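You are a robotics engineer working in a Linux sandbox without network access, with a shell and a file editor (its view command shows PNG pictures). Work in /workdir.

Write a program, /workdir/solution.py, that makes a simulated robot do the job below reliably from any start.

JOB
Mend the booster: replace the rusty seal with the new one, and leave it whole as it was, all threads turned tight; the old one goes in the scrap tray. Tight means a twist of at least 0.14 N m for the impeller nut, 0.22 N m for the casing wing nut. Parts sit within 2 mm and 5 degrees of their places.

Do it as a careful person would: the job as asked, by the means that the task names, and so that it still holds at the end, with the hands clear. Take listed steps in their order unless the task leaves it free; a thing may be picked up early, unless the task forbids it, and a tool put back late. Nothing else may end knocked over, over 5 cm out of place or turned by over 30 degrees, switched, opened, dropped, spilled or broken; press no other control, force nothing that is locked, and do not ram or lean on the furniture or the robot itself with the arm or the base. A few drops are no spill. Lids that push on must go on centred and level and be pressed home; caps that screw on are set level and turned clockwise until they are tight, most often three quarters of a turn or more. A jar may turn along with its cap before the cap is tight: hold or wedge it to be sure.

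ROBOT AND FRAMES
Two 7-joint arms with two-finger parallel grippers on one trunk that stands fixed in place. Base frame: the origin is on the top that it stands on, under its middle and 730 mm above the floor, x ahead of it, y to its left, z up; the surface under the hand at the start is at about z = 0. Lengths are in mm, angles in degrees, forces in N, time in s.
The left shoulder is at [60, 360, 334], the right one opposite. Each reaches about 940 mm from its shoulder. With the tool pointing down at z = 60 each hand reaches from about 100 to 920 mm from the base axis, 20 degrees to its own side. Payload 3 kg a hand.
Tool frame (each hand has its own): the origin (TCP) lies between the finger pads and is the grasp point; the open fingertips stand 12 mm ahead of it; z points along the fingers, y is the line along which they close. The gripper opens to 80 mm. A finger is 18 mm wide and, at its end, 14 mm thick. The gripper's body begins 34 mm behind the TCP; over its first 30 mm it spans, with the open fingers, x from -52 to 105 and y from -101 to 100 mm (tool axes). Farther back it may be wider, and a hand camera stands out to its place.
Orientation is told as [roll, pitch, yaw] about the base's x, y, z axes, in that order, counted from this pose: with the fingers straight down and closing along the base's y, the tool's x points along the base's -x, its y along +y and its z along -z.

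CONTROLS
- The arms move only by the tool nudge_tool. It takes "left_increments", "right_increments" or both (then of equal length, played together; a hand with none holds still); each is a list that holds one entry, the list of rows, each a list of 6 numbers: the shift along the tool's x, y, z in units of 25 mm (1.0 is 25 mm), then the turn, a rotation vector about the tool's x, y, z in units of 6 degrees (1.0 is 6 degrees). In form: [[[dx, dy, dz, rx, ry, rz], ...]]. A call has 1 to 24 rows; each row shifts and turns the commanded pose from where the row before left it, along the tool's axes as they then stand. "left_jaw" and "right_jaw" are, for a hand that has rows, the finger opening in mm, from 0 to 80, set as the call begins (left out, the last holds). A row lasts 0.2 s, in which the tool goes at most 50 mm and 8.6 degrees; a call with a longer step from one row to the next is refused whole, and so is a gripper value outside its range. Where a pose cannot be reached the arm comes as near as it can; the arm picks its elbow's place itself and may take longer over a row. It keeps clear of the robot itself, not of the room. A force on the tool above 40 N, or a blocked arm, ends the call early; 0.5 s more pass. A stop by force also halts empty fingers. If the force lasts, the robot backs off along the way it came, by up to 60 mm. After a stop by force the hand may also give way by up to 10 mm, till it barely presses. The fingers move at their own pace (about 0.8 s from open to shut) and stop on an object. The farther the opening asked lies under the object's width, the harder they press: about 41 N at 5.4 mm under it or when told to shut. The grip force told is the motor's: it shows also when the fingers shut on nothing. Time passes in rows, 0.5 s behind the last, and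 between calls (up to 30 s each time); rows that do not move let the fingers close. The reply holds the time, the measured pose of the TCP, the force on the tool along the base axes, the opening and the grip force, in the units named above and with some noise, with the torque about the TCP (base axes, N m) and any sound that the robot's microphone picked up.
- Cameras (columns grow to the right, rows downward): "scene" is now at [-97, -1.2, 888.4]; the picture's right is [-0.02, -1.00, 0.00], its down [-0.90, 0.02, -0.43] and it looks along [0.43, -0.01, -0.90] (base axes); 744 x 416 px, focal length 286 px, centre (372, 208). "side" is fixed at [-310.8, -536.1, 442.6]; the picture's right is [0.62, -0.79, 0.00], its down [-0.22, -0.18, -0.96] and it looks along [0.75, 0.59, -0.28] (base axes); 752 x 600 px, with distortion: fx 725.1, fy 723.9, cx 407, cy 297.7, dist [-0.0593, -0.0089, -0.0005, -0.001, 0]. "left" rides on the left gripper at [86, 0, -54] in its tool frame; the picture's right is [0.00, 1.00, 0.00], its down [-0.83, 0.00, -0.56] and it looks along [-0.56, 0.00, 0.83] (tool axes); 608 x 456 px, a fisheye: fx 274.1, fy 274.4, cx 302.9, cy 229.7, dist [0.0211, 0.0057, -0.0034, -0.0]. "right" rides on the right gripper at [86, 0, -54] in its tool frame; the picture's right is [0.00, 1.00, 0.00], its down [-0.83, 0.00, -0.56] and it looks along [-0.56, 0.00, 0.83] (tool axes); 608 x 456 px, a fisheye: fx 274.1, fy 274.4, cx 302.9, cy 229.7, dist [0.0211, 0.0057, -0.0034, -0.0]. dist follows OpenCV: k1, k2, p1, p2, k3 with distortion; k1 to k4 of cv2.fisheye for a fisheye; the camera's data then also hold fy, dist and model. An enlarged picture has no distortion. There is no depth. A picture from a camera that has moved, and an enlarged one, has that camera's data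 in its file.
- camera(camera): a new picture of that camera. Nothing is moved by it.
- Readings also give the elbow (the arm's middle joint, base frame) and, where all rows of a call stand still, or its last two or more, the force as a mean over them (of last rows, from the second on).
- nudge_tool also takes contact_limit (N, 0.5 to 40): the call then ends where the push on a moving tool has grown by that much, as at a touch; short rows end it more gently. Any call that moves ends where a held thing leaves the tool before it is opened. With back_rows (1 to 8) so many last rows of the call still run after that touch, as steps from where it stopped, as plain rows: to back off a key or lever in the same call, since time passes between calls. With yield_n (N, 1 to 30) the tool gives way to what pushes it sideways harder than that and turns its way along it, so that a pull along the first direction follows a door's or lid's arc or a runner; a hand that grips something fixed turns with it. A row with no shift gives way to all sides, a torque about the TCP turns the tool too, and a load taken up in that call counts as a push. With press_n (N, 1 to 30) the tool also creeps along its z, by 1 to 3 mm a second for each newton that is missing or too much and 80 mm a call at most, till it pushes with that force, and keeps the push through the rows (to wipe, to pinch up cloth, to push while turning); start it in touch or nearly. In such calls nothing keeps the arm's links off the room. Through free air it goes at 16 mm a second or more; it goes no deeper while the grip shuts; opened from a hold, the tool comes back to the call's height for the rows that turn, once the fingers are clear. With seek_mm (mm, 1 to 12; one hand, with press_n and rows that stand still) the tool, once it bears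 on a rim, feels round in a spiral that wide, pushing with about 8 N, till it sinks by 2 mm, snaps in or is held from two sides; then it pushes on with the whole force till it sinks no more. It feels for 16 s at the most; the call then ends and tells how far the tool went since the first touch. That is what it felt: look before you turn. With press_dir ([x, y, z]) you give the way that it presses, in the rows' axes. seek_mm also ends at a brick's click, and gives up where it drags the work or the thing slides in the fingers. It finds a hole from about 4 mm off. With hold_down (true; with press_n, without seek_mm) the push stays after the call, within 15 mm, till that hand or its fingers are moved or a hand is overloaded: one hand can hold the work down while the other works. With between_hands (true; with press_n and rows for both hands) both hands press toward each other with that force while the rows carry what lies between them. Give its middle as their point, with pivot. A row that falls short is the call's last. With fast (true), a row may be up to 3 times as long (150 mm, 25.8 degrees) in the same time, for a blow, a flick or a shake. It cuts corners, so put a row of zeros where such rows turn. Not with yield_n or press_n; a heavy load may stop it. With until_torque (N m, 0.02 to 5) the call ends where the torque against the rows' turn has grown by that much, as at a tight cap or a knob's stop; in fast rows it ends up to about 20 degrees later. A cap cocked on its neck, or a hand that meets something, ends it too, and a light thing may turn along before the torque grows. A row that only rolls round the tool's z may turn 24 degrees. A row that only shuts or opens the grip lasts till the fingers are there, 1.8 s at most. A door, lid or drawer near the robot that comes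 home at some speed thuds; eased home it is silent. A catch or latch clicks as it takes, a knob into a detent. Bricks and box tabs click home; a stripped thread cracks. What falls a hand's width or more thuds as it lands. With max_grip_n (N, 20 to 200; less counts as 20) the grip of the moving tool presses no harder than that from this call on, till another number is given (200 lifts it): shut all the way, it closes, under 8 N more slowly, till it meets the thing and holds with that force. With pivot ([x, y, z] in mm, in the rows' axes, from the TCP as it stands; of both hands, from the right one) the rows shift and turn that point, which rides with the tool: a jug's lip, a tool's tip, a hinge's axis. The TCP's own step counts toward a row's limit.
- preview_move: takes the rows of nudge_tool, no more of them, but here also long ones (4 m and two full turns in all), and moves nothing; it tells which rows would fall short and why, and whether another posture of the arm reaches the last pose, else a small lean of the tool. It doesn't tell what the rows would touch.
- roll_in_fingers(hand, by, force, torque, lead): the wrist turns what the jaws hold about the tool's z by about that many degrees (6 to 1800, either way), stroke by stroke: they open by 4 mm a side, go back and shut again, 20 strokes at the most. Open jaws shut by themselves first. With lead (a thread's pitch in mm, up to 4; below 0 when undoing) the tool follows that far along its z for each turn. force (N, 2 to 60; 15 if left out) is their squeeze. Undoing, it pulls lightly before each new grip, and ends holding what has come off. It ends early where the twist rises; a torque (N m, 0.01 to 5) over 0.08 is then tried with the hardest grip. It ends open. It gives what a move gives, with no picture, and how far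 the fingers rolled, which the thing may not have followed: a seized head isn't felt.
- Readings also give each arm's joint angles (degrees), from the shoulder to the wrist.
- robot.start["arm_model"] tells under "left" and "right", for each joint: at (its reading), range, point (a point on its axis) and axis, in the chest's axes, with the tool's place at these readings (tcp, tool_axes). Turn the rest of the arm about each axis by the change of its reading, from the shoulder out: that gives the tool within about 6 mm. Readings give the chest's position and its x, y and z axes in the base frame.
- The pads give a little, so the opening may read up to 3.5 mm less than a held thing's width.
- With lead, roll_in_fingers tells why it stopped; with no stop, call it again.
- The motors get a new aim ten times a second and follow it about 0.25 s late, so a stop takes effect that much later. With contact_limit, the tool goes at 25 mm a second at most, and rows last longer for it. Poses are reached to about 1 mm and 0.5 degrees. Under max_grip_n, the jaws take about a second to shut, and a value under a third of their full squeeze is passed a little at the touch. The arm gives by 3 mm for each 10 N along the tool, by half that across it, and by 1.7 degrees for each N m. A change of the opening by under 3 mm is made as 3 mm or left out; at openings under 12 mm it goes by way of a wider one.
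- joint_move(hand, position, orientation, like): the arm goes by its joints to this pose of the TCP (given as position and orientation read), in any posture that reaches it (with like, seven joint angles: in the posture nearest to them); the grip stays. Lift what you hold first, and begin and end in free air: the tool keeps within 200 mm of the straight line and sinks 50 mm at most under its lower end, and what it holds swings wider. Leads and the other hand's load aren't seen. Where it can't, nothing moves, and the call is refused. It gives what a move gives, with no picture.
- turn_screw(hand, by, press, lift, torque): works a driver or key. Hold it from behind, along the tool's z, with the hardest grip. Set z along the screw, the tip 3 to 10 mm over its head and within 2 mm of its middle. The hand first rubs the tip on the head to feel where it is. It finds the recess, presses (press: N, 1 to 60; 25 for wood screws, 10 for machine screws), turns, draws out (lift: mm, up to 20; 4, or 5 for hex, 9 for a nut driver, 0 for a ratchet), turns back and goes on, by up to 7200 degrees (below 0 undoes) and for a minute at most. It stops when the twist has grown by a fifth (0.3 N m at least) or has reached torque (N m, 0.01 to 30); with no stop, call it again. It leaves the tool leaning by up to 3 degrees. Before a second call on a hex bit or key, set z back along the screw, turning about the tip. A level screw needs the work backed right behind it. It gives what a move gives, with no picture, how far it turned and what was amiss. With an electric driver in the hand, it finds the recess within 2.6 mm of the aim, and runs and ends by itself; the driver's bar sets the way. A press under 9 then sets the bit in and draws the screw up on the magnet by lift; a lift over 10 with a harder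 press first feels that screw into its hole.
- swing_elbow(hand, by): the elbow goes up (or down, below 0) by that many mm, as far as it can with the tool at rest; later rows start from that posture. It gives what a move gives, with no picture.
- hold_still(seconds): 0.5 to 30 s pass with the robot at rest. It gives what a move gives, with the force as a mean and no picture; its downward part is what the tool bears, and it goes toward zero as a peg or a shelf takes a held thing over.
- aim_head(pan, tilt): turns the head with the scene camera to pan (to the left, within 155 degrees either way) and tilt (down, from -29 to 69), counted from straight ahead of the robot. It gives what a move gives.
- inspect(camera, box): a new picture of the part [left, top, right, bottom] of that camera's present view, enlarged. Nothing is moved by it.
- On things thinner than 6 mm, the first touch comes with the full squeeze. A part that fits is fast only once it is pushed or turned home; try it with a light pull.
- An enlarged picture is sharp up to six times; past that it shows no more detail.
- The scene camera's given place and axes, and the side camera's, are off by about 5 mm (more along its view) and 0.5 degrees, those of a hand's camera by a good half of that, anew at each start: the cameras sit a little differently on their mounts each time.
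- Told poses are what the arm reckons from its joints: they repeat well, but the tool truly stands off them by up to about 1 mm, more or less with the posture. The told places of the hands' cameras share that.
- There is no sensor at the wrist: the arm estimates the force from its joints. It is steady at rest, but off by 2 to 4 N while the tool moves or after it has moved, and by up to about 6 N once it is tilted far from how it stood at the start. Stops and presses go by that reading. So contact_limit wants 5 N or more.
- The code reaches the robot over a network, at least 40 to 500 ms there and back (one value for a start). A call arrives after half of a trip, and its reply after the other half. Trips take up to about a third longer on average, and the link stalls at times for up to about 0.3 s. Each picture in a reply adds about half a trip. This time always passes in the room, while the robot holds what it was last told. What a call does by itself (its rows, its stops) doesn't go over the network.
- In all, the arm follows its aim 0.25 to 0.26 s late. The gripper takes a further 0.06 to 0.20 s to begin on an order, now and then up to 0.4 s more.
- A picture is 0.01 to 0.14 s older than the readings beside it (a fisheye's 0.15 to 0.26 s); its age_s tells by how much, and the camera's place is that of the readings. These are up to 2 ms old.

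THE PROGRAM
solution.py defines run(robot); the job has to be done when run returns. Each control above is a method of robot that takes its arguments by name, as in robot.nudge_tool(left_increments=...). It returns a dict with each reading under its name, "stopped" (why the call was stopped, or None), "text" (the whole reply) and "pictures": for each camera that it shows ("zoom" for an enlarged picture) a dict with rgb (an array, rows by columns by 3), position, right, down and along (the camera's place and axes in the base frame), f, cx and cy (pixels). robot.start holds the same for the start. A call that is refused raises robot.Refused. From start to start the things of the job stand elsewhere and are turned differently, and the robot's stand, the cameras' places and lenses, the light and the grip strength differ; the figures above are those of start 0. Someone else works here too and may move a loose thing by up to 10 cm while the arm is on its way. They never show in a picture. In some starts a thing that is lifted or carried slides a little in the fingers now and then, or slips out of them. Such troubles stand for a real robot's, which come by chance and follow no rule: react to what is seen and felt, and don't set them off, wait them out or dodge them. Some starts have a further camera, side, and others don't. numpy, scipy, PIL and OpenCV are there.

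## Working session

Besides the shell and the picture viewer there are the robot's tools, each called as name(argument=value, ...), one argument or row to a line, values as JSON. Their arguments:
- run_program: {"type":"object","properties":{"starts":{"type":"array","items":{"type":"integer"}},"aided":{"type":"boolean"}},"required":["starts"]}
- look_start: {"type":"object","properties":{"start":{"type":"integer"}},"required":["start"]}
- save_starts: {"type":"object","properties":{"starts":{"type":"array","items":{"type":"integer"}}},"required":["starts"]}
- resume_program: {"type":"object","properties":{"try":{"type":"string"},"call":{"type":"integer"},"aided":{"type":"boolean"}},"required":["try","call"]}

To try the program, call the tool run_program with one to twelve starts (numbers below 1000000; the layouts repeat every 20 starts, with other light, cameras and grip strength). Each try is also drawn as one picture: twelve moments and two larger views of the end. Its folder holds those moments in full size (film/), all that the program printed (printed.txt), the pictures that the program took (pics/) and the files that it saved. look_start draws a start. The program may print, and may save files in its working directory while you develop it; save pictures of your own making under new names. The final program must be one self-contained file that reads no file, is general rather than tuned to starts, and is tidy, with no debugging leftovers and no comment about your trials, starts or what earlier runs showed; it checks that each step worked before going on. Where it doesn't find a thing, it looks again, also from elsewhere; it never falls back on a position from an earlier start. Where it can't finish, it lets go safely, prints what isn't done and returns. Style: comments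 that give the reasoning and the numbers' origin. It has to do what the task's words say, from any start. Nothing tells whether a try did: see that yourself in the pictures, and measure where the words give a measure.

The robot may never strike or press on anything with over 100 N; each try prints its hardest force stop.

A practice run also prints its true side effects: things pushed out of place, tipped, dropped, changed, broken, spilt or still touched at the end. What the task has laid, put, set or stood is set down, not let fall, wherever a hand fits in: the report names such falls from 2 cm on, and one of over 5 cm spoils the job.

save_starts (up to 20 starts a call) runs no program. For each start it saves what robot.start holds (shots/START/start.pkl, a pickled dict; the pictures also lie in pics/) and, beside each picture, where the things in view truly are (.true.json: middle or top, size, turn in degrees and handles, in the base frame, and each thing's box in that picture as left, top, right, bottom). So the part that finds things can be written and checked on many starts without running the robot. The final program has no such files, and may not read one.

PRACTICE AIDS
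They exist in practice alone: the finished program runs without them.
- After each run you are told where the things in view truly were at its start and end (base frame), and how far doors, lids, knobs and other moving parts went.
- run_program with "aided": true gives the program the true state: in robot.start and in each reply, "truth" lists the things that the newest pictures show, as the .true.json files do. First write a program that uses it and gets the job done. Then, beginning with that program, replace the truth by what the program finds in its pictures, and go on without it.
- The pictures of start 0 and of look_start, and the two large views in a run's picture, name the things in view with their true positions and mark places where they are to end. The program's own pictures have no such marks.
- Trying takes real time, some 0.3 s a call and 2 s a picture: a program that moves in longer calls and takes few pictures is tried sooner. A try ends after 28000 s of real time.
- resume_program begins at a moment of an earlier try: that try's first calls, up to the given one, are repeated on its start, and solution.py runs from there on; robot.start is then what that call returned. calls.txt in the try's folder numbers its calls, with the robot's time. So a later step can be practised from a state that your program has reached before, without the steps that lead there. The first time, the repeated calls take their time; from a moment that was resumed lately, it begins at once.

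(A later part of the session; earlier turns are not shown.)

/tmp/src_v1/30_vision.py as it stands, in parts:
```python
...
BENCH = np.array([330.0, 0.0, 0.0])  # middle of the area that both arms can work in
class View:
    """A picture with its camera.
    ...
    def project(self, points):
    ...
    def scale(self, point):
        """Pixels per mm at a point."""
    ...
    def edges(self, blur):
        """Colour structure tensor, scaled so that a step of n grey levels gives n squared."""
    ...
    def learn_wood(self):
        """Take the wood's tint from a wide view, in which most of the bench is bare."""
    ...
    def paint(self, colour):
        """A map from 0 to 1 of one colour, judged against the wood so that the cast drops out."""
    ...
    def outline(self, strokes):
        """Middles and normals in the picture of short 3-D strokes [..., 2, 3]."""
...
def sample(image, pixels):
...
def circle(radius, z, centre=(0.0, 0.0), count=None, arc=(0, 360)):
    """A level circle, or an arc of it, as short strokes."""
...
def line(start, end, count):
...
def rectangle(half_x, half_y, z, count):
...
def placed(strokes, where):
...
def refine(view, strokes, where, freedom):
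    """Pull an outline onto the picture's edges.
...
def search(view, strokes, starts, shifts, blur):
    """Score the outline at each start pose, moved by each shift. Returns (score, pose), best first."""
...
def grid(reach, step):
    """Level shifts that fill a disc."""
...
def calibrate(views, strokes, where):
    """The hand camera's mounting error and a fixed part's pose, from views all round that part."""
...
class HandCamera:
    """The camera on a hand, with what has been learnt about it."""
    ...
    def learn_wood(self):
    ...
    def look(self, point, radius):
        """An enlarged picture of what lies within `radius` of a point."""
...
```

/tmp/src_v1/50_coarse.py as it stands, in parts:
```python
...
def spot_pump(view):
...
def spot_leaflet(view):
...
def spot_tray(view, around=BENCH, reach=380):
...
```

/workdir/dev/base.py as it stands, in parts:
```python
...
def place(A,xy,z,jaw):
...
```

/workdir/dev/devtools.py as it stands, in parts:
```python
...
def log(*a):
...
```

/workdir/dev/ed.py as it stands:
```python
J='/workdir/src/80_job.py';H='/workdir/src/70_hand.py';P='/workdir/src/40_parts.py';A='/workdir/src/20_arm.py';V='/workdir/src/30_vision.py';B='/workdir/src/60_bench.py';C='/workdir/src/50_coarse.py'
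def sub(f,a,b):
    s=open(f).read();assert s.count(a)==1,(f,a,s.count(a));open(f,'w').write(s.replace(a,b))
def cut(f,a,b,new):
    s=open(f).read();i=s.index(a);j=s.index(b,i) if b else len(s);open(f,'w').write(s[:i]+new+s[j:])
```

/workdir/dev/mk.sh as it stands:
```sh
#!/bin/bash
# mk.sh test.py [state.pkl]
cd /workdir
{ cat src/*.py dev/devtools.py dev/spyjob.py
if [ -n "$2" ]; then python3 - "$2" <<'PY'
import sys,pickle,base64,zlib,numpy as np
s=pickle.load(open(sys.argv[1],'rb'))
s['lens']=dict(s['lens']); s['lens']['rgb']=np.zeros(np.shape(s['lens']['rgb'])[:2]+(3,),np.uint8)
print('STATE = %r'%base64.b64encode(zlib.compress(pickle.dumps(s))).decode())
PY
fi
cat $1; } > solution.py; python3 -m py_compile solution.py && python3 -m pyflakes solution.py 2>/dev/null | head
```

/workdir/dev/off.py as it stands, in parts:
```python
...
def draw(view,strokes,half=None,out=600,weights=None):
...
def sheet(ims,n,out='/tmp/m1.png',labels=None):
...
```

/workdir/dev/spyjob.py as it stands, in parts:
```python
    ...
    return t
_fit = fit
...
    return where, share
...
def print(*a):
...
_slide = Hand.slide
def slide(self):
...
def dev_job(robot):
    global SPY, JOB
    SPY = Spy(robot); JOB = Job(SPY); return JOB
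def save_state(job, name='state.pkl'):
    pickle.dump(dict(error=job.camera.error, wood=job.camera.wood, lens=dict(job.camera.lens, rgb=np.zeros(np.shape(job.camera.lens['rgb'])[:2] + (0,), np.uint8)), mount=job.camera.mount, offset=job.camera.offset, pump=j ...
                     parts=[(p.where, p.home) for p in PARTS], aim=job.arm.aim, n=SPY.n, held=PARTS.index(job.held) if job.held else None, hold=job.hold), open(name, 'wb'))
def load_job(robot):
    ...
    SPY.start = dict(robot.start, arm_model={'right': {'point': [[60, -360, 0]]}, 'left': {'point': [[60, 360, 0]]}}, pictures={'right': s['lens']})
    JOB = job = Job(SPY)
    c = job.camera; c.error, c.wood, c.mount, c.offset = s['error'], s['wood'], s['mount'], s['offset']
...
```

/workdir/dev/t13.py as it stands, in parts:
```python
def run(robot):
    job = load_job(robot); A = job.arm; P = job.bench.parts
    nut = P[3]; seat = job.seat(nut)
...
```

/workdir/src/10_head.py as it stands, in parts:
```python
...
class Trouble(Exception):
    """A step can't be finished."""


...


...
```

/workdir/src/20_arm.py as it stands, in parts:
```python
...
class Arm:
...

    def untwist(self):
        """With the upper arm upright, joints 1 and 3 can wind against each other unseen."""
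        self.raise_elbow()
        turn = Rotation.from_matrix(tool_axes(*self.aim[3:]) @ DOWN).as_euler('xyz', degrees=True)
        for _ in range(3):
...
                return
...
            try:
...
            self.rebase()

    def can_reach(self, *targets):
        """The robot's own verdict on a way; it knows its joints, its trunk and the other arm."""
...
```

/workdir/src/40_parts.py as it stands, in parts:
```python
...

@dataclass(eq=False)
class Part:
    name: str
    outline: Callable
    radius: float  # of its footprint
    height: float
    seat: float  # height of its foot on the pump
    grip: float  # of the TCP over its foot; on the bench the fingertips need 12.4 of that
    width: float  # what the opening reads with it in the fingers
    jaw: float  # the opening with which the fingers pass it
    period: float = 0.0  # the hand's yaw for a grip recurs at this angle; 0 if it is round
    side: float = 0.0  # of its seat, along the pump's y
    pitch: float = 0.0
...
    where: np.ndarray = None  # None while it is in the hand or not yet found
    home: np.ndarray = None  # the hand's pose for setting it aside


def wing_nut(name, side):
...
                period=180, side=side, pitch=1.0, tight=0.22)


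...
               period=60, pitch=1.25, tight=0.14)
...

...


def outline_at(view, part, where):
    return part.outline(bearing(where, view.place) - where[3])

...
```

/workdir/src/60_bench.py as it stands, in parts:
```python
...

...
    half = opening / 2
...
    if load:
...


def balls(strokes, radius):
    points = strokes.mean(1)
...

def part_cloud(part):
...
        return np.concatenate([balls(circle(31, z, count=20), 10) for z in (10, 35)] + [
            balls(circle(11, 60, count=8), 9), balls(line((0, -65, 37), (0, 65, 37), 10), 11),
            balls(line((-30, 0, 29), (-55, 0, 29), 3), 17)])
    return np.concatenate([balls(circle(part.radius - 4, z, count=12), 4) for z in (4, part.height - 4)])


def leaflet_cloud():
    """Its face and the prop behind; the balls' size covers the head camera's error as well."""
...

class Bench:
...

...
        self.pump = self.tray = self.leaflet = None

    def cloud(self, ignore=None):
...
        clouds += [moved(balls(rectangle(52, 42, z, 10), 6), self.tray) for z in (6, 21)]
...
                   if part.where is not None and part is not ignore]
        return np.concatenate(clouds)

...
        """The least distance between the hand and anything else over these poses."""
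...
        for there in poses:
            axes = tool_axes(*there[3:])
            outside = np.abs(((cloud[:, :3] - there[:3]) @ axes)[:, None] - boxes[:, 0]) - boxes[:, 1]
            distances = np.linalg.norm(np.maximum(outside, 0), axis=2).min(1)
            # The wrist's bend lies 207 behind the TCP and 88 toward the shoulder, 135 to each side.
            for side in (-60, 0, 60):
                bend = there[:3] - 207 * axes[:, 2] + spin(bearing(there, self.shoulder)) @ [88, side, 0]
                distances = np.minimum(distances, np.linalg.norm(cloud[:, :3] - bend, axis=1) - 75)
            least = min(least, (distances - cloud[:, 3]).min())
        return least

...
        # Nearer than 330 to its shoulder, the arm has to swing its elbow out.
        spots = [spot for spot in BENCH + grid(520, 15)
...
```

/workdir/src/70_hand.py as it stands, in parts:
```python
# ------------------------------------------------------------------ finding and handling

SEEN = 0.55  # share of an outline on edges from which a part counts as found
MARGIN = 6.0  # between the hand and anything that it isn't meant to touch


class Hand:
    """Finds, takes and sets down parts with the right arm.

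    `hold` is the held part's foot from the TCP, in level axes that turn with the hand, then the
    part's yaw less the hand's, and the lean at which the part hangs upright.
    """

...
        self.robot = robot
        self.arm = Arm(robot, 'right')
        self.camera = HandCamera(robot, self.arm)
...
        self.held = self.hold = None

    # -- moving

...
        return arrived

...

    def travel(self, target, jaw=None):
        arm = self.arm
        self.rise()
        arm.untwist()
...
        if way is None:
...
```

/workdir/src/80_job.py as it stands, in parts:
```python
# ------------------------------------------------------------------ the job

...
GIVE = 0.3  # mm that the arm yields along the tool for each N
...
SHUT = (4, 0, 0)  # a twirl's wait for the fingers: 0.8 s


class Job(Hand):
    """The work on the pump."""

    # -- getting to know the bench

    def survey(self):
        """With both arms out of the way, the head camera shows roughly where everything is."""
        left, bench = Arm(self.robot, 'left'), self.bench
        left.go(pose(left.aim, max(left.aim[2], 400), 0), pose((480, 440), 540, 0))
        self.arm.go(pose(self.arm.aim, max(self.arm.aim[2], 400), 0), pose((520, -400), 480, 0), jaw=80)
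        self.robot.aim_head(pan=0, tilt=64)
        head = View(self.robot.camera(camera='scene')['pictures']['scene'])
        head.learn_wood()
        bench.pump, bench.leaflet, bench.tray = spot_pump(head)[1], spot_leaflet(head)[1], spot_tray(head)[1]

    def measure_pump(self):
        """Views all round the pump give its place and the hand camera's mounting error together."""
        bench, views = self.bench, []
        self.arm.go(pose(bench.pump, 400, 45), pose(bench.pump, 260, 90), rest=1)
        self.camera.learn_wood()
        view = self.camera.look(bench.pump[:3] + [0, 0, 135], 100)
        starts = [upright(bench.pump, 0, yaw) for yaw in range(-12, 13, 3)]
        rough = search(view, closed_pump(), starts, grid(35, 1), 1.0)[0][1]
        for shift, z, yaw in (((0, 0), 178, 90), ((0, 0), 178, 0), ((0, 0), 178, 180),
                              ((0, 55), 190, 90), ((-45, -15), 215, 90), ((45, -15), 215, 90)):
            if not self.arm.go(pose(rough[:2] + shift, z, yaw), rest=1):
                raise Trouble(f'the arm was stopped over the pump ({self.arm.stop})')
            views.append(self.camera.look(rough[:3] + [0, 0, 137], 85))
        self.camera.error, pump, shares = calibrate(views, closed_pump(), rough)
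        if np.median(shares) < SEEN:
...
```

View /tmp/m1.png

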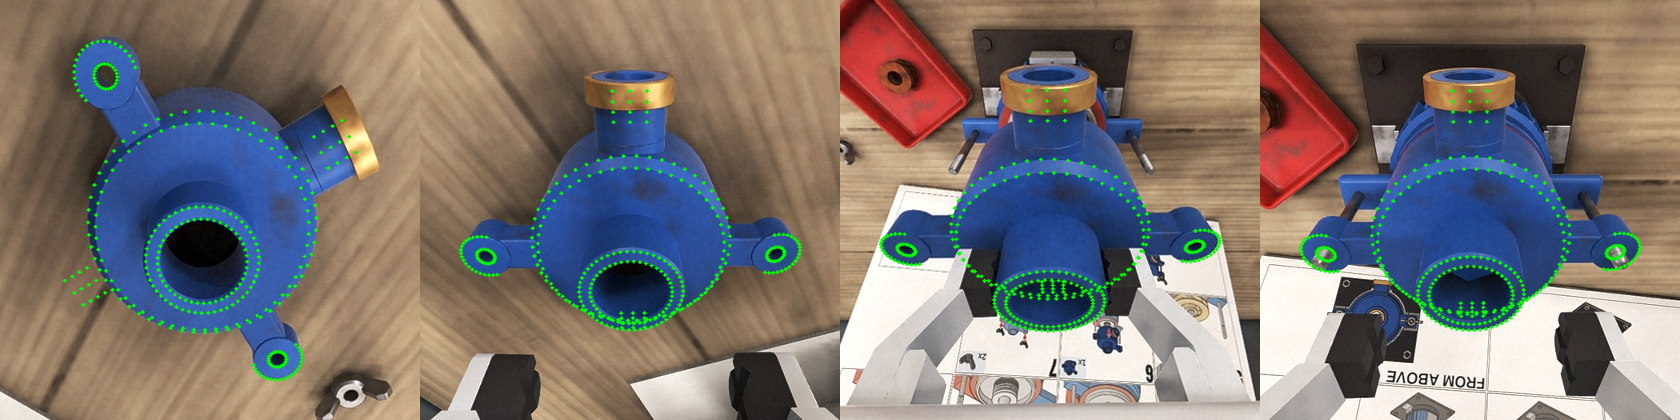

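```bash
cd /workdir && python3 - <<'EOF'
import sys; sys.path.insert(0,'/workdir/dev')
from ed import *
HD='/workdir/src/10_head.py'
sub(HD,'''    """A step can't be finished."""
''','''    """A step can't be finished."""


class Mishap(Trouble):
    """A step went wrong in a way that another try may mend."""
''')
# arm
cut(A,"    def untwist(self):","    def can_reach",'''    def untwist(self):
        """With the upper arm upright, joints 1 and 3 can wind against each other unseen."""
        self.raise_elbow()
        turn = Rotation.from_matrix(tool_axes(*self.aim[3:]) @ DOWN).as_euler('xyz', degrees=True)
        for _ in range(3):
            if abs(self.joints[2]) < 45:
                return
            like = np.array(self.joints) + np.clip(self.joints[2], -50, 50) * np.array([1, 0, -1, 0, 0, 0, 0])
            try:
                self.read(self.robot.joint_move(hand=self.side, position=self.aim[:3].tolist(),
                                                orientation=turn.tolist(), like=like.tolist()))
            except self.robot.Refused:
                return  # a wound posture still works; it only leaves less range
            self.rebase()

''')
# parts
cut(P,"@dataclass(eq=False)",None,'''@dataclass(eq=False)
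class Part:
    name: str
    outline: Callable
    radius: float  # of its footprint
    height: float
    seat: float  # height of its foot on the pump
    grip: float  # of the TCP over its foot; on the bench the fingertips need 12.4 of that
    width: float  # what the opening reads with it in the fingers
    jaw: float  # the opening with which the fingers pass it
    period: float = 0.0  # the hand's yaw for a grip recurs at this angle; 0 if it is round
    side: float = 0.0  # of its seat, along the pump's y
    pitch: float = 0.0
    tight: float = 0.0  # the twist asked for
    where: np.ndarray = None  # None while it is in the hand or not yet found
    home: np.ndarray = None  # the hand's pose for setting it aside


def wing_nut(name, side):
    """It is held by the hub, with its wings between the fingers; open, they pass round the wings."""
    return Part(name, wing_outline, radius=19, height=19.5, seat=127, grip=14.5, width=14.7, jaw=39,
                period=180, side=side, pitch=1.0, tight=0.22)


LEFT_NUT, RIGHT_NUT = wing_nut('left wing nut', STUD), wing_nut('right wing nut', -STUD)
CASING = Part('casing', casing_outline, radius=69, height=68, seat=82, grip=62, width=37.6, jaw=54, period=180)
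HEX_NUT = Part('impeller nut', hex_outline, radius=11, height=13, seat=119, grip=14.5, width=18.3, jaw=30,
               period=60, pitch=1.25, tight=0.14)
IMPELLER = Part('impeller', impeller_outline, radius=29, height=12, seat=107, grip=14.5, width=57.4, jaw=74)
SPACER = Part('spacer', spacer_outline, radius=11, height=9, seat=98, grip=14, width=21, jaw=34)
# On the shaft a seal can't be gripped lower than 20: the camera's bracket would meet a stud.
OLD_SEAL = Part('rusty seal', seal_outline, radius=14, height=16, seat=82, grip=20, width=26.8, jaw=42)
NEW_SEAL = Part('new seal', seal_outline, radius=14, height=16, seat=82, grip=15, width=26.8, jaw=42)

STACK = [LEFT_NUT, RIGHT_NUT, CASING, HEX_NUT, IMPELLER, SPACER]  # in the order in which they come off
PARTS = STACK + [OLD_SEAL, NEW_SEAL]


def outline_at(view, part, where):
    return part.outline(bearing(where, view.place) - where[3])


def tint(view, colour, strokes, where):
    return float(sample(view.paint(colour), view.project(placed(strokes, where))).mean())


def fit(view, part, guess, shifts, step, turn):
    """Find an upright part at one of the shifts, `step` apart, and within `turn` degrees of a guess.

    Returns its pose and the share of its outline that lies on edges.
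    """
    yaw_step = math.degrees(max(1.5 * step, 1.5) / part.radius)  # the rim moves by 1.5 steps
    turns = math.ceil(min(turn, part.period / 2) / yaw_step)
    ranked = []
    for yaw in guess[3] + yaw_step * np.arange(-turns, turns + 1):
        start = upright(guess, guess[2], yaw)
        ranked += search(view, outline_at(view, part, start), [start], shifts, 0.8 * step)
    best = max(ranked, key=lambda entry: entry[0])[1]
    # From one view, height and distance can't be told apart, so only one of them is left free.
    leeway = [0.15, 0.15, 2] if shifts[:, 2].any() else [2, 2, 0]
    where, share = refine(view, outline_at(view, part, best), best,
                          np.diag([*leeway, 5 if part.period else 0, 0, 0])[:4])
    if part is CASING:  # only the outlet's brass ring tells its front from its back
        front, back = (tint(view, 'brass', line((x, -10, 44), (x, 10, 44), 6), where) for x in (-58, 58))
        where[3] += 180 if back > front + 0.2 else 0
    if part in (OLD_SEAL, NEW_SEAL) and (tint(view, 'red', circle(11, 16), where) > 0.3) != (part is OLD_SEAL):
        share = 0.0  # the seals differ only by the rust
    return where, share

''')
# bench
cut(B,"def part_cloud","def leaflet_cloud",'''def part_cloud(part):
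    if part is CASING:
        return np.concatenate([balls(circle(31, z, count=20), 10) for z in (10, 35)] + [
            balls(circle(11, 60, count=8), 9), balls(line((0, -65, 37), (0, 65, 37), 10), 11),
            balls(line((-30, 0, 29), (-55, 0, 29), 3), 17)])
    return np.concatenate([balls(circle(part.radius - 4, z, count=12), 4) for z in (4, part.height - 4)])


''')
cut(B,"def hand_boxes","def balls",'''def hand_boxes(opening, load=None):
    """The hand as boxes [middle, half size] in tool axes: fingers, shanks, body, camera, wrist, load."""
    half = opening / 2
    boxes = [[(0, 0, 2), (9.5, half + 14.5, 10.4)], [(0, 0, -21), (11, half + 27, 13)],
             [(0, 0, -67), (52, 101, 33)], [(79, 0, -62), (26, 16, 26)], [(0, 0, -155), (62, 62, 55)]]
    if load:
        boxes.append([(0, 0, load.grip - load.height / 2), (load.radius, load.radius, load.height / 2)])
    return np.array(boxes)


''')
cut(B,"class Bench:",None,'''class Bench:
    """What stands where, and how near the hand would come to it. The robot avoids itself unaided."""

    def __init__(self, shoulder):
        self.shoulder = shoulder
        self.pump = self.tray = self.leaflet = None

    def cloud(self, ignore=None):
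        clouds = [moved(motor_cloud(), self.pump), moved(leaflet_cloud(), self.leaflet)]
        clouds += [moved(balls(rectangle(52, 42, z, 10), 6), self.tray) for z in (6, 21)]
        clouds += [moved(part_cloud(part), part.where) for part in PARTS
                   if part.where is not None and part is not ignore]
        return np.concatenate(clouds)

    def clearance(self, poses, boxes, cloud):
        """The least distance between the hand and anything else over these poses."""
        least = np.inf
        for there in poses:
            axes = tool_axes(*there[3:])
            outside = np.abs(((cloud[:, :3] - there[:3]) @ axes)[:, None] - boxes[:, 0]) - boxes[:, 1]
            distances = np.linalg.norm(np.maximum(outside, 0), axis=2).min(1)
            # The wrist's bend lies 207 behind the TCP and 88 toward the shoulder, 135 to each side.
            for side in (-60, 0, 60):
                bend = there[:3] - 207 * axes[:, 2] + spin(bearing(there, self.shoulder)) @ [88, side, 0]
                distances = np.minimum(distances, np.linalg.norm(cloud[:, :3] - bend, axis=1) - 75)
            least = min(least, (distances - cloud[:, 3]).min())
        return least

    def free_spots(self, part):
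        """Places with room for a part, the handiest first."""
        cloud = self.cloud(part)
        # The casing is tall enough to stand in the hand's way, which is 101 long to each side.
        shunned = [self.tray, NEW_SEAL.where] if part is CASING else []
        # Nearer than 330 to its shoulder, the arm has to swing its elbow out.
        spots = [spot for spot in BENCH + grid(520, 15)
                 if 140 < spot[0] < 620 and abs(spot[1]) < 425 and 330 < gap(spot, self.shoulder) < 760
                 and (np.linalg.norm(cloud[:, :2] - spot[:2], axis=1) - cloud[:, 3]).min() > part.radius + 35
                 and all(where is None or gap(spot, where) > 170 for where in shunned)]
        handy = self.shoulder + [360, 100]
        return sorted(spots, key=lambda spot: gap(spot, self.pump) + 1.5 * gap(spot, handy))


''')
open(H,'w').write('''# ------------------------------------------------------------------ finding and handling

SEEN = 0.55  # share of an outline on edges from which a part counts as found
MARGIN = 6.0  # between the hand and anything that it isn't meant to touch


class Hand:
    """Finds, takes and sets down parts with the right arm.

    `hold` is the held part's foot from the TCP, in level axes that turn with the hand, then the
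    part's yaw less the hand's, and the lean at which the part hangs upright.
    """

    def __init__(self, robot):
        self.robot = robot
        self.arm = Arm(robot, 'right')
        self.camera = HandCamera(robot, self.arm)
        self.bench = Bench(self.arm.shoulder)
        self.held = self.hold = None

    # -- moving

    def move(self, *targets, **options):
        """As Arm.go, with an eye on the held part: without it the fingers shut further."""
        arrived, part = self.arm.go(*targets, **options), self.held
        if part and self.arm.opening < part.width - 3:
            self.held, part.where = None, upright(self.arm.position)
            raise Mishap(f'the {part.name} slipped out of the fingers')
        return arrived

    def rise(self):
        if self.arm.aim[2] < TRAVEL - 5 and not self.move(aloft(self.arm.aim)):
            raise Mishap(f'the arm was stopped as it rose ({self.arm.stop})')

    def travel(self, target, jaw=None):
        arm = self.arm
        self.rise()
        arm.untwist()
        way = self.way(aloft(target), hand_boxes(max(arm.opening, jaw or 0), self.held), self.bench.cloud())
        if way is None:
            raise Mishap('the hand finds no free way')
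        if not self.move(*way, target, rest=1, jaw=jaw):
            raise Mishap(f'the arm was stopped on its way ({arm.stop})')
        arm.trim(0.6)

    def way(self, target, boxes, cloud):
        """Up, across and down along the fingers; by way of the pump, or higher, if need be."""
        start, end = aloft(self.arm.aim), aloft(target)
        over_pump = pose(self.bench.pump, TRAVEL, (start[3] + end[3]) / 2)
        higher = [pose(there, 300, *there[3:]) for there in (start, end)]  # over the leaflet
        least = min(0, self.bench.clearance([start], boxes, cloud) - 1)
        for detour in ([], [over_pump], higher):
            way = [start, *detour, end, target]
            if self.bench.clearance(between(start, way, 20, 12), boxes, cloud) > least and self.arm.can_reach(*way):
                return way
        return None

    def choose(self, targets, opening, load=None, ignore=None, margin=MARGIN):
        """The first of the poses that the hand can get to without touching anything, or None."""
        boxes, cloud = hand_boxes(opening, load), self.bench.cloud(ignore)
        for target in targets:
            if self.bench.clearance([target], boxes, cloud) >= margin and self.way(target, boxes, cloud):
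                return target
        return None

    def yaws(self, point, phase=0.0, period=15.0, best=None):
        """The hand's yaws over a point that equal `phase`; first those near `best`, or easy for the wrist."""
        middle = self.arm.middle_yaw(point)
        yaws = middle + wrap(phase - middle, period) + np.arange(-360, 361, period)
        best = middle if best is None else best
        return sorted(yaws[abs(yaws - middle) <= 150], key=lambda yaw: abs(yaw - best))

    def hover(self, point):
        """Go where the camera sees a point of the bench, as nearly over it as can be."""
        places = [point[:2] + (self.bench.pump[:2] - point[:2]) * share for share in (0, 0.25, 0.5, 0.75, 1)]
        # The camera looks back under the hand, so it should be on the side away from the pump.
        outward = bearing(point, self.bench.pump)
        targets = (pose(place, TRAVEL, yaw) for place in places
                   for yaw in sorted(self.yaws(place, period=30), key=lambda yaw: abs(wrap(yaw - outward)))[:6])
        target = self.choose(targets, self.arm.opening, self.held)
        if target is None:
            raise Trouble('there is no free place to look from')
        self.travel(target)

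    # -- finding

    def sight(self, part, guess, reach, turn):
        """Look closely for a part near a guess, from where the hand is. Returns its pose or None."""
        view = self.camera.look(guess[:3] + [0, 0, part.height / 2], part.radius + reach + 10)
        where, share = fit(view, part, guess, grid(reach, 0.5), 0.5, turn)
        return where if share >= SEEN else None

    def scan(self, part, middle):
        """Look for a part within 110 of a place. That picture is coarse, so each likeness is checked."""
        self.hover(middle)
        view = self.camera.look(middle[:3], part.radius + 120)
        shifts = grid(110, 1.8)
        known = [other.where for other in PARTS if other is not part and other.where is not None]
        for _ in range(3):
            for where in known:
                shifts = shifts[np.linalg.norm(middle[:2] + shifts[:, :2] - where[:2], axis=1) > 18]
            likeness, share = fit(view, part, middle, shifts, 1.8, 180)
            where = self.sight(part, likeness, 5, 15) if share > SEEN else None
            if where is not None:
                return where
            known = [likeness]
        return None

    def find(self, part):
        """Look where the part was last seen, and then ever farther round that place."""
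        last = part.where
        self.hover(last)
        where = self.sight(part, upright(last, 0, last[3]), 15, 30)
        for offset in sorted(grid(345, 115), key=np.linalg.norm):
            middle = upright(last[:3] + offset, 0, last[3])
            if where is None and 50 < middle[0] < 700 and abs(middle[1]) < 500:  # on the bench
                where = self.scan(part, middle)
        if where is None:
            raise Trouble(f"the {part.name} isn't to be seen standing anywhere")
        part.where = where

    def find_tray(self):
        """Look where the tray was, and then round that place."""
        last = self.bench.tray
        for offset in sorted(grid(150, 100), key=np.linalg.norm):
            self.hover(last[:3] + offset)
            score, where = spot_tray(self.camera.look(last[:3] + offset, 190), last[:3] + offset, 130)
            if score > 0.5:
                self.bench.tray = where
                return
        raise Trouble("the scrap tray isn't to be seen")

    # -- taking

    def grips(self, part):
        """Poses for taking a part off the bench: upright ones first, then ever more leaning."""
        where = part.where
        for lean in (0, 10, 18, 25, 30):
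            dip = 9.5 * math.sin(math.radians(lean))  # of the fingertips' corner
            # Taken as it was set down, a round part goes back turned as it was.
            for yaw in self.yaws(where, where[3], part.period or 15, None if part.home is None else part.home[3]):
                yield pose(where, where[2] + part.grip + dip, yaw, lean)

    def grasp(self, part, target):
        """Come down round a part whose place is known, and shut. True if it is in the fingers."""
        arm = self.arm
        if not (arm.settle(backed(target, min(part.height, 25) + FINGERTIP + 3 - min(part.grip, 15)))
                and arm.go(target, step=3, contact_limit=8)):
            return False
        arm.jaws(0)
        if abs(arm.opening - part.width) > 2:
            arm.jaws(part.jaw)
            return False
        hand = arm.measured()
        offset = spin(-hand[3]) @ (part.where[:3] - hand[:3])
        self.hold = np.array([offset[0], 0.0, offset[2], part.where[3] - hand[3], hand[4]])
        self.held, part.where = part, None
        return True

    def take(self, part):
        """Take a part off the bench, with the hand upright.

        From a cramped place it is first fetched out with a leaning hand. It may be moved at any
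        time, so the hand looks again on its way down.
        """
        for _ in range(7):
            self.find(part)
            target = self.choose(self.grips(part), part.jaw, ignore=part)
            if target is None:
                raise Trouble(f'the hand has no room to take the {part.name}')
            if target[4]:
                self.reserve(part)
            else:
                part.home = target
            self.travel(backed(target, 50), jaw=part.jaw)
            where = self.sight(part, part.where, 4, 10)
            if where is None:
                continue
            target[:2], target[3] = where[:2], target[3] + wrap(where[3] - part.where[3], 180)
            part.where = where
            if self.grasp(part, target):
                if not target[4]:
                    return
                self.park()
        raise Trouble(f"the {part.name} couldn't be taken")

    # -- holding

    def carried(self):
        """Where the held part should be."""
        hand = self.arm.measured()
        foot = hand[:3] + spin(hand[3]) @ self.hold[:3]
        return upright(foot, foot[2], hand[3] + self.hold[3])

    def bring(self, where, yaw):
        """The hand's pose that puts the held part's foot at `where`."""
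        return np.array([*(where[:3] - spin(yaw) @ self.hold[:3]), yaw, self.hold[4]])

    def slide(self):
        """How far the held part's outline lies from where it should, in mm across the camera's view."""
        part, expected = self.held, self.carried()
        view = self.camera.look(expected[:3] + [0, 0, part.grip * 0.6], part.radius + 12)
        ahead, closing, up = spin(self.arm.aim[3]).T
        # Between the pads it can shift, swing about their line, and turn about its own axis.
        swing = np.array([*np.cross(closing, -part.grip * up) * math.radians(1), 0, *closing[:2]])
        strokes = outline_at(view, part, expected)
        starts = [expected + swing * tilt + [0, 0, 0, turn, 0, 0] for tilt in (-8, 0, 8)
                  for turn in (range(-30, 31, 6) if part.side else (0,))]
        best = search(view, strokes, starts, grid(5, 0.5) @ [ahead, up, up], 0.4)[0][1]
        freedom = [[*ahead, 0, 0, 0], [*closing * 0.5, 0, 0, 0], [*up, 0, 0, 0], swing * 3,
                   [0, 0, 0, 3 if part.period else 0, 0, 0]]
        where, share = refine(view, strokes, best, freedom)
        expected[3] = where[3]
        found, due = (view.project(placed(strokes, there).mean(1)) for there in (where, expected))
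        return where, share, np.sqrt(((found - due) ** 2).sum(1).mean()) / view.scale(where[:3])

    # -- setting down

    def set_down(self, where, yaw):
        """Lower the held part till it stands at `where`, let go, and draw back."""
        target = self.bring(where, yaw)
        self.travel(backed(target, 25))
        if self.move(target + [0, 0, 6, 0, 0], step=3, contact_limit=8):
            self.move(target - [0, 0, 4, 0, 0], step=1, contact_limit=6)
        foot = self.carried()
        self.release(upright(foot, where[2], foot[3]))

    def release(self, where):
        part, self.held = self.held, None
        part.where = where
        self.arm.jaws(part.jaw)
        self.arm.go(backed(self.arm.aim, 30), step=15)
        self.arm.rebase()

    def is_bare(self, spot, radius):
        """True if nothing over 4 mm wide lies there; the cracks between the planks are narrower."""
        view = self.camera.look(spot, radius + 10)
        x, y = np.meshgrid(*[np.arange(-radius, radius, 1.5)] * 2)
        wood = sample(view.paint('wood'), view.project(spot + np.dstack([x, y, 0 * x])))
        other = (wood < 0.5) & (np.hypot(x, y) < radius)
        return cv2.erode(other.astype(np.uint8), np.ones((3, 3), np.uint8)).sum() < 6

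    def reserve(self, part):
        """Find a part a home: bare wood where the upright hand has room to spare."""
        refused = []
        for spot in self.bench.free_spots(part):
            if any(gap(spot, other) < 40 for other in refused):
                continue
            targets = (pose(spot, part.grip, yaw) for yaw in self.yaws(spot, period=20)[:9])
            home = self.choose(targets, part.jaw, load=part, ignore=part, margin=15)
            if home is None:
                continue
            self.hover(spot)
            if self.is_bare(spot, part.radius + 15):
                part.home = home
                return
            refused.append(spot)
        raise Trouble(f'there is no free place for the {part.name}')

    def park(self):
        home = self.held.home
        self.set_down(upright(home), home[3])


''')
open(J,'w').write('''# ------------------------------------------------------------------ the job

PUSH = 28.0  # a push fit takes up to 25 N; the robot stops at 40
GIVE = 0.3  # mm that the arm yields along the tool for each N
LOWEST = 102.0  # for the TCP over the shaft: below it the camera's bracket meets a stud
SEATED = 1.3  # of the 2 mm allowed; the rest is left to the measurement
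TURNS = 5.5  # that a nut runs freely; both threads have about six
DOUBT = 0.21  # N m: the twist's reading scatters by 0.07, and this is three times that
SHUT = (4, 0, 0)  # a twirl's wait for the fingers: 0.8 s


class Job(Hand):
    """The work on the pump."""

    # -- getting to know the bench

    def survey(self):
        """With both arms out of the way, the head camera shows roughly where everything is."""
        left, bench = Arm(self.robot, 'left'), self.bench
        left.go(pose(left.aim, max(left.aim[2], 400), 0), pose((480, 440), 540, 0))
        self.arm.go(pose(self.arm.aim, max(self.arm.aim[2], 400), 0), pose((520, -400), 480, 0), jaw=80)
        self.robot.aim_head(pan=0, tilt=64)
        head = View(self.robot.camera(camera='scene')['pictures']['scene'])
        head.learn_wood()
        bench.pump, bench.leaflet, bench.tray = spot_pump(head)[1], spot_leaflet(head)[1], spot_tray(head)[1]

    def measure_pump(self):
        """Views all round the pump give its place and the hand camera's mounting error together."""
        bench, views = self.bench, []
        self.arm.go(pose(bench.pump, 400, 45), pose(bench.pump, 260, 90), rest=1)
        self.camera.learn_wood()
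        view = self.camera.look(bench.pump[:3] + [0, 0, 135], 100)
        starts = [upright(bench.pump, 0, yaw) for yaw in range(-12, 13, 3)]
        rough = search(view, closed_pump(), starts, grid(35, 1), 1.0)[0][1]
        for shift, z, yaw in (((0, 0), 178, 90), ((0, 0), 178, 0), ((0, 0), 178, 180),
                              ((0, 55), 190, 90), ((-45, -15), 215, 90), ((45, -15), 215, 90)):
            if not self.arm.go(pose(rough[:2] + shift, z, yaw), rest=1):
                raise Trouble(f'the arm was stopped over the pump ({self.arm.stop})')
            views.append(self.camera.look(rough[:3] + [0, 0, 137], 85))
        self.camera.error, pump, shares = calibrate(views, closed_pump(), rough)
        if np.median(shares) < SEEN:
            raise Trouble("the pump couldn't be measured")
        # The head camera's error shifts all that it saw alike.
        for where in (bench.leaflet, bench.tray):
            where[:2] += pump[:2] - bench.pump[:2]
        bench.pump = pump
        for part in STACK + [OLD_SEAL]:
            part.where = self.seat(part)

    def seat(self, part):
        pump = self.bench.pump
        return upright(pump[:3] + spin(pump[3]) @ [0, part.side, 0], part.seat, pump[3])

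    def work_yaw(self, part):
        """The studs must pass beside the hand's body; with the casing, the camera must see both lugs."""
        return self.bench.pump[3] + (0 if part is CASING else 90)

    def on_pump(self, part):
        """Look whether a part is on its shaft or stud, and note its height and yaw there."""
        seat = self.seat(part)
        above = pose(seat, max(SHAFT_TOP, part.seat + part.height) + 32, self.work_yaw(part))
        if gap(self.arm.aim, seat) < 3 and self.arm.aim[2] > above[2] - 8:
            self.arm.go(above, rest=1, jaw=part.jaw)
        else:
            self.travel(above, jaw=part.jaw)
        view = self.camera.look(seat[:3] + [0, 0, part.height], part.radius + 22)
        lifts = np.outer(np.arange(-2, STUD_TOP - part.seat, 0.5), [0, 0, 1])
        where, share = fit(view, part, seat, lifts, 0.5, 180 if part.pitch else 0)
        if share < 0.45:  # less than on the bench, as the shaft hides some of it
            return False
        part.where = upright(seat, where[2] if where[2] > part.seat + SEATED else part.seat, where[3])
        return True

    def is_seated(self, part):
        return self.on_pump(part) and part.where[2] == part.seat

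    # -- nuts

    def grip_nut(self, nut, offset):
        """Grip a nut on its thread, with the wrist about `offset` degrees from the middle of its range."""
        yaw = self.arm.middle_yaw(nut.where) + offset
        target = pose(nut.where, nut.where[2] + nut.grip, yaw + wrap(nut.where[3] - yaw, nut.period))
        self.arm.go(backed(target, 30))
        if not self.grasp(nut, target):
            raise Mishap(f"the {nut.name} couldn't be gripped")

    def stroke(self, nut, turn, **options):
        """Shut the fingers and turn, following the thread."""
        wait = [SHUT] if self.arm.opening > nut.width + 4 else []
        return self.arm.twirl(*wait, (math.ceil(abs(turn) / 23), turn, nut.pitch * turn / 360), (1, 0, 0),
                              jaw=0, **options)

    def regrip(self, nut, foot, turn):
        """Open, and roll the hand back round a nut whose foot is at that height."""
        arm = self.arm
        target = pose(self.seat(nut), max(foot, nut.seat) + nut.grip, arm.aim[3])
        lift = 5 if nut.side else 0  # for the fingers' shanks to pass over the casing's inlet
        shift = arm.rows([target + [0, 0, lift, 0, 0]])
        arm.aim, arm.aim_axes = target + [0, 0, lift, 0, 0], tool_axes(target[3])
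        if not arm.twirl((3, 0, 0), (math.ceil(abs(turn) / 23), turn, 0), (2, 0, -lift),
                         jaw=nut.jaw, lead_in=shift):
            self.release(upright(target, foot))
            raise Mishap(f'the fingers were stopped at the {nut.name}')
        arm.trim(0.6)

    def is_fast(self):
        """A light pull. The arm gives some 3 mm for 10 N, so on a threaded nut the hand stays behind."""
        before = self.arm.position[2]
        self.arm.twirl((2, 0, 3.5), (1, 0, 0))
        return self.arm.position[2] - before < 2.2

    def unscrew(self, nut):
        """Half a turn brings wings and flats back as they stood, so that is the length of a stroke."""
        foot, end = nut.where[2], self.arm.middle_yaw(nut.where) + 90
        self.grip_nut(nut, -30)
        for _ in range(24):
            turn = end - self.arm.aim[3]
            self.stroke(nut, turn)
            foot += 0.85 * nut.pitch * turn / 360  # the nut lags in the fingers
            if foot > nut.seat + 3.8 * nut.pitch and not self.is_fast():
                return
            self.regrip(nut, foot, -180)
        self.release(self.seat(nut))
        raise Trouble(f"the {nut.name} doesn't come off")

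    def start_thread(self, nut):
        """Set the held nut on its thread and turn it till it takes. Returns how far it has turned."""
        arm = self.arm
        turn = arm.middle_yaw(self.seat(nut)) - 90 - arm.aim[3]
        for _ in range(3):
            self.lower(nut.seat + 3 * nut.pitch, 6)
            self.stroke(nut, turn)
            if self.is_fast():
                return -turn
            arm.twirl((math.ceil(-turn / 23), -turn, 0))
        raise Mishap(f"the {nut.name} doesn't take its thread")

    def drive(self, nut, free, twist):
        """Turn the held nut down, fast for the `free` degrees and then in steps, till that twist is felt.

        The robot's own torque stop is set off by a fast stroke's noise, so it serves only as a guard.
        """
        arm, foot = self.arm, self.carried()[2]
        end = arm.middle_yaw(self.seat(nut)) - 90
        for _ in range(150):
            if arm.aim[3] < end + 2:
                self.regrip(nut, foot, 180)
            before = arm.aim[3]
            self.stroke(nut, -min(max(free, 8), before - end), until_torque=0.7)
            free -= before - arm.aim[3]
            foot -= nut.pitch * (before - arm.aim[3]) / 360
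            # The impeller nut's flats force the fingers apart at about 0.45 N m, and then turn no more.
            if arm.twist > twist or arm.opening > nut.width + 1.2:
                break
        else:
            self.release(self.seat(nut))
            raise Trouble(f"the {nut.name} doesn't get tight")
        self.release(self.seat(nut))
        if not self.is_seated(nut):
            raise Mishap(f'the {nut.name} binds before it is down')

    def tighten(self, nut):
        if not self.is_seated(nut):
            raise Trouble(f"the {nut.name} isn't on its seat")
        self.grip_nut(nut, 40)
        self.drive(nut, 0, nut.tight + DOUBT)

    # -- taking apart

    def take_off(self, part):
        """Take a part that `on_pump` has just seen off its shaft or stud."""
        if part.pitch:
            self.unscrew(part)
            return
        if not self.grasp(part, pose(part.where, part.where[2] + part.grip, self.arm.aim[3])):
            raise Mishap(f"the {part.name} couldn't be gripped")
        if not self.move(self.arm.raised(STUD_TOP + 3 - self.carried()[2]), step=4):
            self.release(self.carried())
            raise Mishap(f"the {part.name} doesn't come off")

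    def remove(self, part):
        """Get a part off the pump and standing on the bench."""
        if part.home is None:
            self.reserve(part)
        if self.on_pump(part):
            self.take_off(part)
            self.rise()
            self.slide()
            self.park()
        else:
            self.find(part)

    def scrap(self, part):
        """Stand the old seal on the tray's floor, 4 over the bench, and see that it is there."""
        if self.held is None and self.on_pump(part):
            self.take_off(part)
        elif self.held is None:
            self.take(part)
        self.find_tray()
        self.slide()
        tray = self.bench.tray
        spots = [tray[:3] + spin(tray[3]) @ shift + [0, 0, 4] for shift in sorted(grid(17, 8), key=np.linalg.norm)]
        target = self.choose((self.bring(spot, yaw) for spot in spots for yaw in self.yaws(spot)), part.jaw)
        if target is None:
            raise Trouble('the hand has no room at the scrap tray')
        self.set_down(upright(target[:3] + spin(target[3]) @ self.hold[:3], 4), target[3])
        self.find_tray()
        inside = spin(-self.bench.tray[3]) @ (part.where[:3] - self.bench.tray[:3])
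        if (np.abs(inside[:2]) > [40, 30]).any():
            raise Mishap('the scrap tray was moved')

    # -- putting together

    def present(self, part):
        """Fetch a part and hold it squarely, 3 over the studs' tips."""
        over = upright(self.seat(part), STUD_TOP + 3, self.bench.pump[3])
        self.take(part)
        yaw = self.work_yaw(part)
        if part is CASING:  # it has to face as it did
            yaw = self.yaws(over, over[3] - self.hold[3], 360)[0]
        elif part.pitch:  # for a long first stroke
            yaw = self.arm.middle_yaw(over) + 140
        self.travel(self.bring(over + [0, 0, 5, 0, 0, 0], yaw))
        where, share, slide = self.slide()
        if share < 0.45 or slide > 1.3:
            raise Mishap(f'the {part.name} has slid in the fingers')
        self.arm.settle(self.bring(over, yaw))

    def lower(self, depth, force):
        """Slide the held part down to that height of its foot. Returns how far short it stops."""
        self.move(self.arm.raised(depth - self.carried()[2] - GIVE * force), step=1.5, contact_limit=force)
        return self.carried()[2] - depth

    def press_home(self, part, force):
        """Push on a part's top with the fingertips, which pass the 12 mm shaft on both sides."""
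        arm = self.arm
        above = arm.aim.copy()
        arm.jaws(16)
        touch = part.seat + part.height + FINGERTIP
        arm.go(pose(above, touch - GIVE * force, above[3]), step=1.5, rest=2, contact_limit=force + 3)
        arm.go(above, step=10)
        arm.rebase()

    def push_on(self, part):
        """Slide the held part down its shaft or studs, and press it home if it is a tight fit."""
        depth = max(part.seat, LOWEST + GIVE * PUSH - part.grip)
        short = self.lower(depth, 7)
        if short > 1 and self.carried()[2] < SHAFT_TOP - 3:  # else it stands on the shaft's tip
            short = self.lower(depth, PUSH)
        if short > 2:
            raise Mishap(f"the {part.name} doesn't go on")
        self.release(self.carried())
        for force in (PUSH, PUSH + 6):
            if self.is_seated(part):
                return
            self.press_home(part, force)
        if not self.is_seated(part):
            raise Mishap(f"the {part.name} doesn't go home")

    def install(self, part):
        if part.where[2] > 50 and self.on_pump(part):  # left askew by the last try
            self.remove(part)
        self.present(part)
        if not part.pitch:
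            self.push_on(part)
            return
        turned = self.start_thread(part)
        # One wing nut alone would tilt the casing, so the first is only run up snug for now.
        self.drive(part, 360 * TURNS - turned, DOUBT if part is RIGHT_NUT else part.tight + DOUBT)

    # -- the whole

    def persist(self, step, part):
        """Do a step; after a mishap set down what is in the hand and begin it again."""
        for _ in range(5):
            try:
                if self.held and self.held.home is not None:
                    self.move(self.arm.raised(max(STUD_TOP + 3 - self.carried()[2], 0)), step=4)
                    self.park()
                step(part)
                return
            except Mishap as mishap:
                print(f'Trying again: {mishap}.')
                last = mishap
        raise Trouble(last)

    def plan(self):
        steps = [('find', self.find, NEW_SEAL)]
        steps += [('take off', self.remove, part) for part in STACK]
        steps += [('scrap', self.scrap, OLD_SEAL)]
        steps += [('put on', self.install, part) for part in [NEW_SEAL] + STACK[::-1]]
        return steps + [('tighten', self.tighten, nut) for nut in (RIGHT_NUT, LEFT_NUT)]

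    def withdraw(self):
        """Set down whatever is still held, and lift the hand clear."""
        try:
            if self.held and self.held.home is not None:
                self.park()
        except Trouble as trouble:
            print(f'Not set aside: {trouble}.')
        if self.held:
            self.move(self.arm.raised(-self.carried()[2]), step=3, contact_limit=8)
            self.release(self.carried())
        self.arm.go(aloft(self.arm.aim), pose(aloft(self.arm.aim), 330, self.arm.aim[3]))


def mend(job):
    steps = job.plan()
    try:
        job.survey()
        job.measure_pump()
        NEW_SEAL.where = upright(job.bench.pump)
        while steps:
            job.persist(*steps[0][1:])
            steps.pop(0)
        print('The booster is mended.')
    except Trouble as trouble:
        print(f'Stopped: {trouble}. Not done: ' + ', '.join(f'{verb} the {part.name}' for verb, _, part in steps))
    job.withdraw()


def run(robot):
    mend(Job(robot))
''')
S='/workdir/dev/spyjob.py'
cut(S,"_fit = fit","_slide =",'''_fit = fit
def fit(view, part, guess, shifts, step, turn):
    where, share = _fit(view, part, guess, shifts, step, turn)
    note_fit('pump' if shifts[:, 2].any() else 'fit%d' % round(np.abs(shifts).max()), part, where, share, guess)
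    return where, share
_persist = Job.persist
def persist(self, step, part):
    log('STEP', step.__name__, part.name, SPY.n); save_state(self, 'state_%s_%s.pkl' % (step.__name__, part.name.replace(' ', '_')))
    return _persist(self, step, part)
Job.persist = persist
def print(*a):
    builtins.print(*a); log('PRINT', *a)
''')
sub(S,"JOB = Job(SPY, make_parts()); return JOB","JOB = Job(SPY); return JOB")
sub(S,"job = Job(SPY, make_parts())","job = Job(SPY)")
s=open(S).read().replace('job.bench.parts','PARTS').replace('b.parts','PARTS').replace("lens=job.camera.lens","lens=dict(job.camera.lens, rgb=np.zeros(np.shape(job.camera.lens['rgb'])[:2] + (0,), np.uint8))").replace("    log('STATE', name, SPY.n)\n","");open(S,'w').write(s)
EOF
sed -i "s/np.zeros(np.asarray(s\['lens'\]\['rgb'\]).shape,np.uint8)/np.zeros(np.shape(s['lens']['rgb'])[:2]+(3,),np.uint8)/" dev/mk.sh
cat > dev/full.py <<'EOF'
def run(robot):
    mend(dev_job(robot))
EOF
dev/mk.sh dev/full.py; cp -r src /tmp/src_v1
cat > /tmp/a.py <<'EOF'
exec(open('/workdir/dev/off.py').read())
N={p.name:p for p in PARTS}
# on-pump fit and colour checks on old pictures
for name in N:
    out=[]
    for m in fits('0[12]*',name,('fit2',))[:7]:
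        if 'error' not in m: continue
        v=vw(m);g=np.array(m['guess']);p=N[name]
        w,s=fit(v,p,g,np.outer(np.arange(-2,STUD_TOP-p.seat,.5),[0,0,1]),.5,180 if p.pitch else 0)
        out.append('%+.1f/%.2f'%(w[2]-p.seat,s)+(' r%.2f'%tint(v,'red',circle(11,16),w) if 'seal' in name else '')+(' y%d'%w[3] if name=='casing' else ''))
    print(name,out)
for m in fits('020*','casing')[:2]:
    v=vw(m);w=np.array(m['where']);print([tint(v,'brass',line((x,-10,44),(x,10,44),6),w) for x in(-58,58)])
EOF
python3 /tmp/a.py
```

```text
left wing nut ['-0.2/0.87', '-0.2/0.86', '-0.0/0.87', '-0.2/0.88', '-0.2/0.85', '-0.1/0.88', '-0.2/0.91']
right wing nut ['-0.2/0.89', '-0.5/0.86', '-0.2/0.86', '-0.6/0.88', '-0.6/0.87', '-0.7/0.86', '-0.1/0.88']
casing ['-0.2/0.66 y0', '-0.4/0.73 y0', '-0.1/0.69 y0', '-0.3/0.69 y0', '+0.1/0.68 y0', '-0.4/0.69 y0', '-0.1/0.66 y0']
impeller nut ['+0.3/1.00', '-0.2/0.99', '+0.8/1.00', '+0.7/1.00', '+0.3/1.00', '-0.9/1.00', '+0.7/1.00']
impeller ['+0.1/0.90', '-0.2/0.91', '-0.4/0.91', '+0.1/0.90', '+0.4/0.90', '+0.1/0.87', '+0.2/0.90']
spacer ['+1.3/0.81', '+1.3/0.83', '+0.8/0.85', '+1.4/0.82', '+0.6/0.77']
rusty seal ['+0.5/0.00 r0.23', '+0.7/0.00 r0.27', '+0.5/0.00 r0.16', '+0.2/0.00 r0.22']
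new seal ['+0.2/0.82 r0.00']
[0.3091326931801935, 0.0]
[0.6575702203903347, 0.0]
```

```bash
cd /workdir && cat > /tmp/a.py <<'EOF'
exec(open('/workdir/dev/off.py').read())
for name in ('rusty seal','new seal'):
    print(name,[round(sum(tint(vw(m),c,circle(11,16),np.array(m['where'])) for c in('red','brass')),2) for m in fits('0[12]*',name) if m['share']>.5 and 'error' in m and m['kind']!='fit110'])
obs=[(vw(m),np.array(m['guess'])) for m in fits('0[12]*','spacer',('fit2',))]
ims=[draw(v,placed(outline_at(v,SPACER,w),w),out=400) for v,w in obs[:4]];sheet(ims,4)
EOF
python3 /tmp/a.py
```

```text
rusty seal [0.84, 0.95, 0.82, 0.96, 0.83, 0.91, 0.82, 0.95]
new seal [0.0, 0.0, 0.0, 0.0, 0.0, 0.0, 0.0, 0.0, 0.0, 0.0, 0.0, 0.0, 0.0, 0.0, 0.0, 0.0, 0.0, 0.0, 0.0, 0.0, 0.0, 0.0, 0.0, 0.0, 0.0, 0.0, 0.0, 0.0, 0.0, 0.0, 0.0, 0.0, 0.0, 0.0]
```

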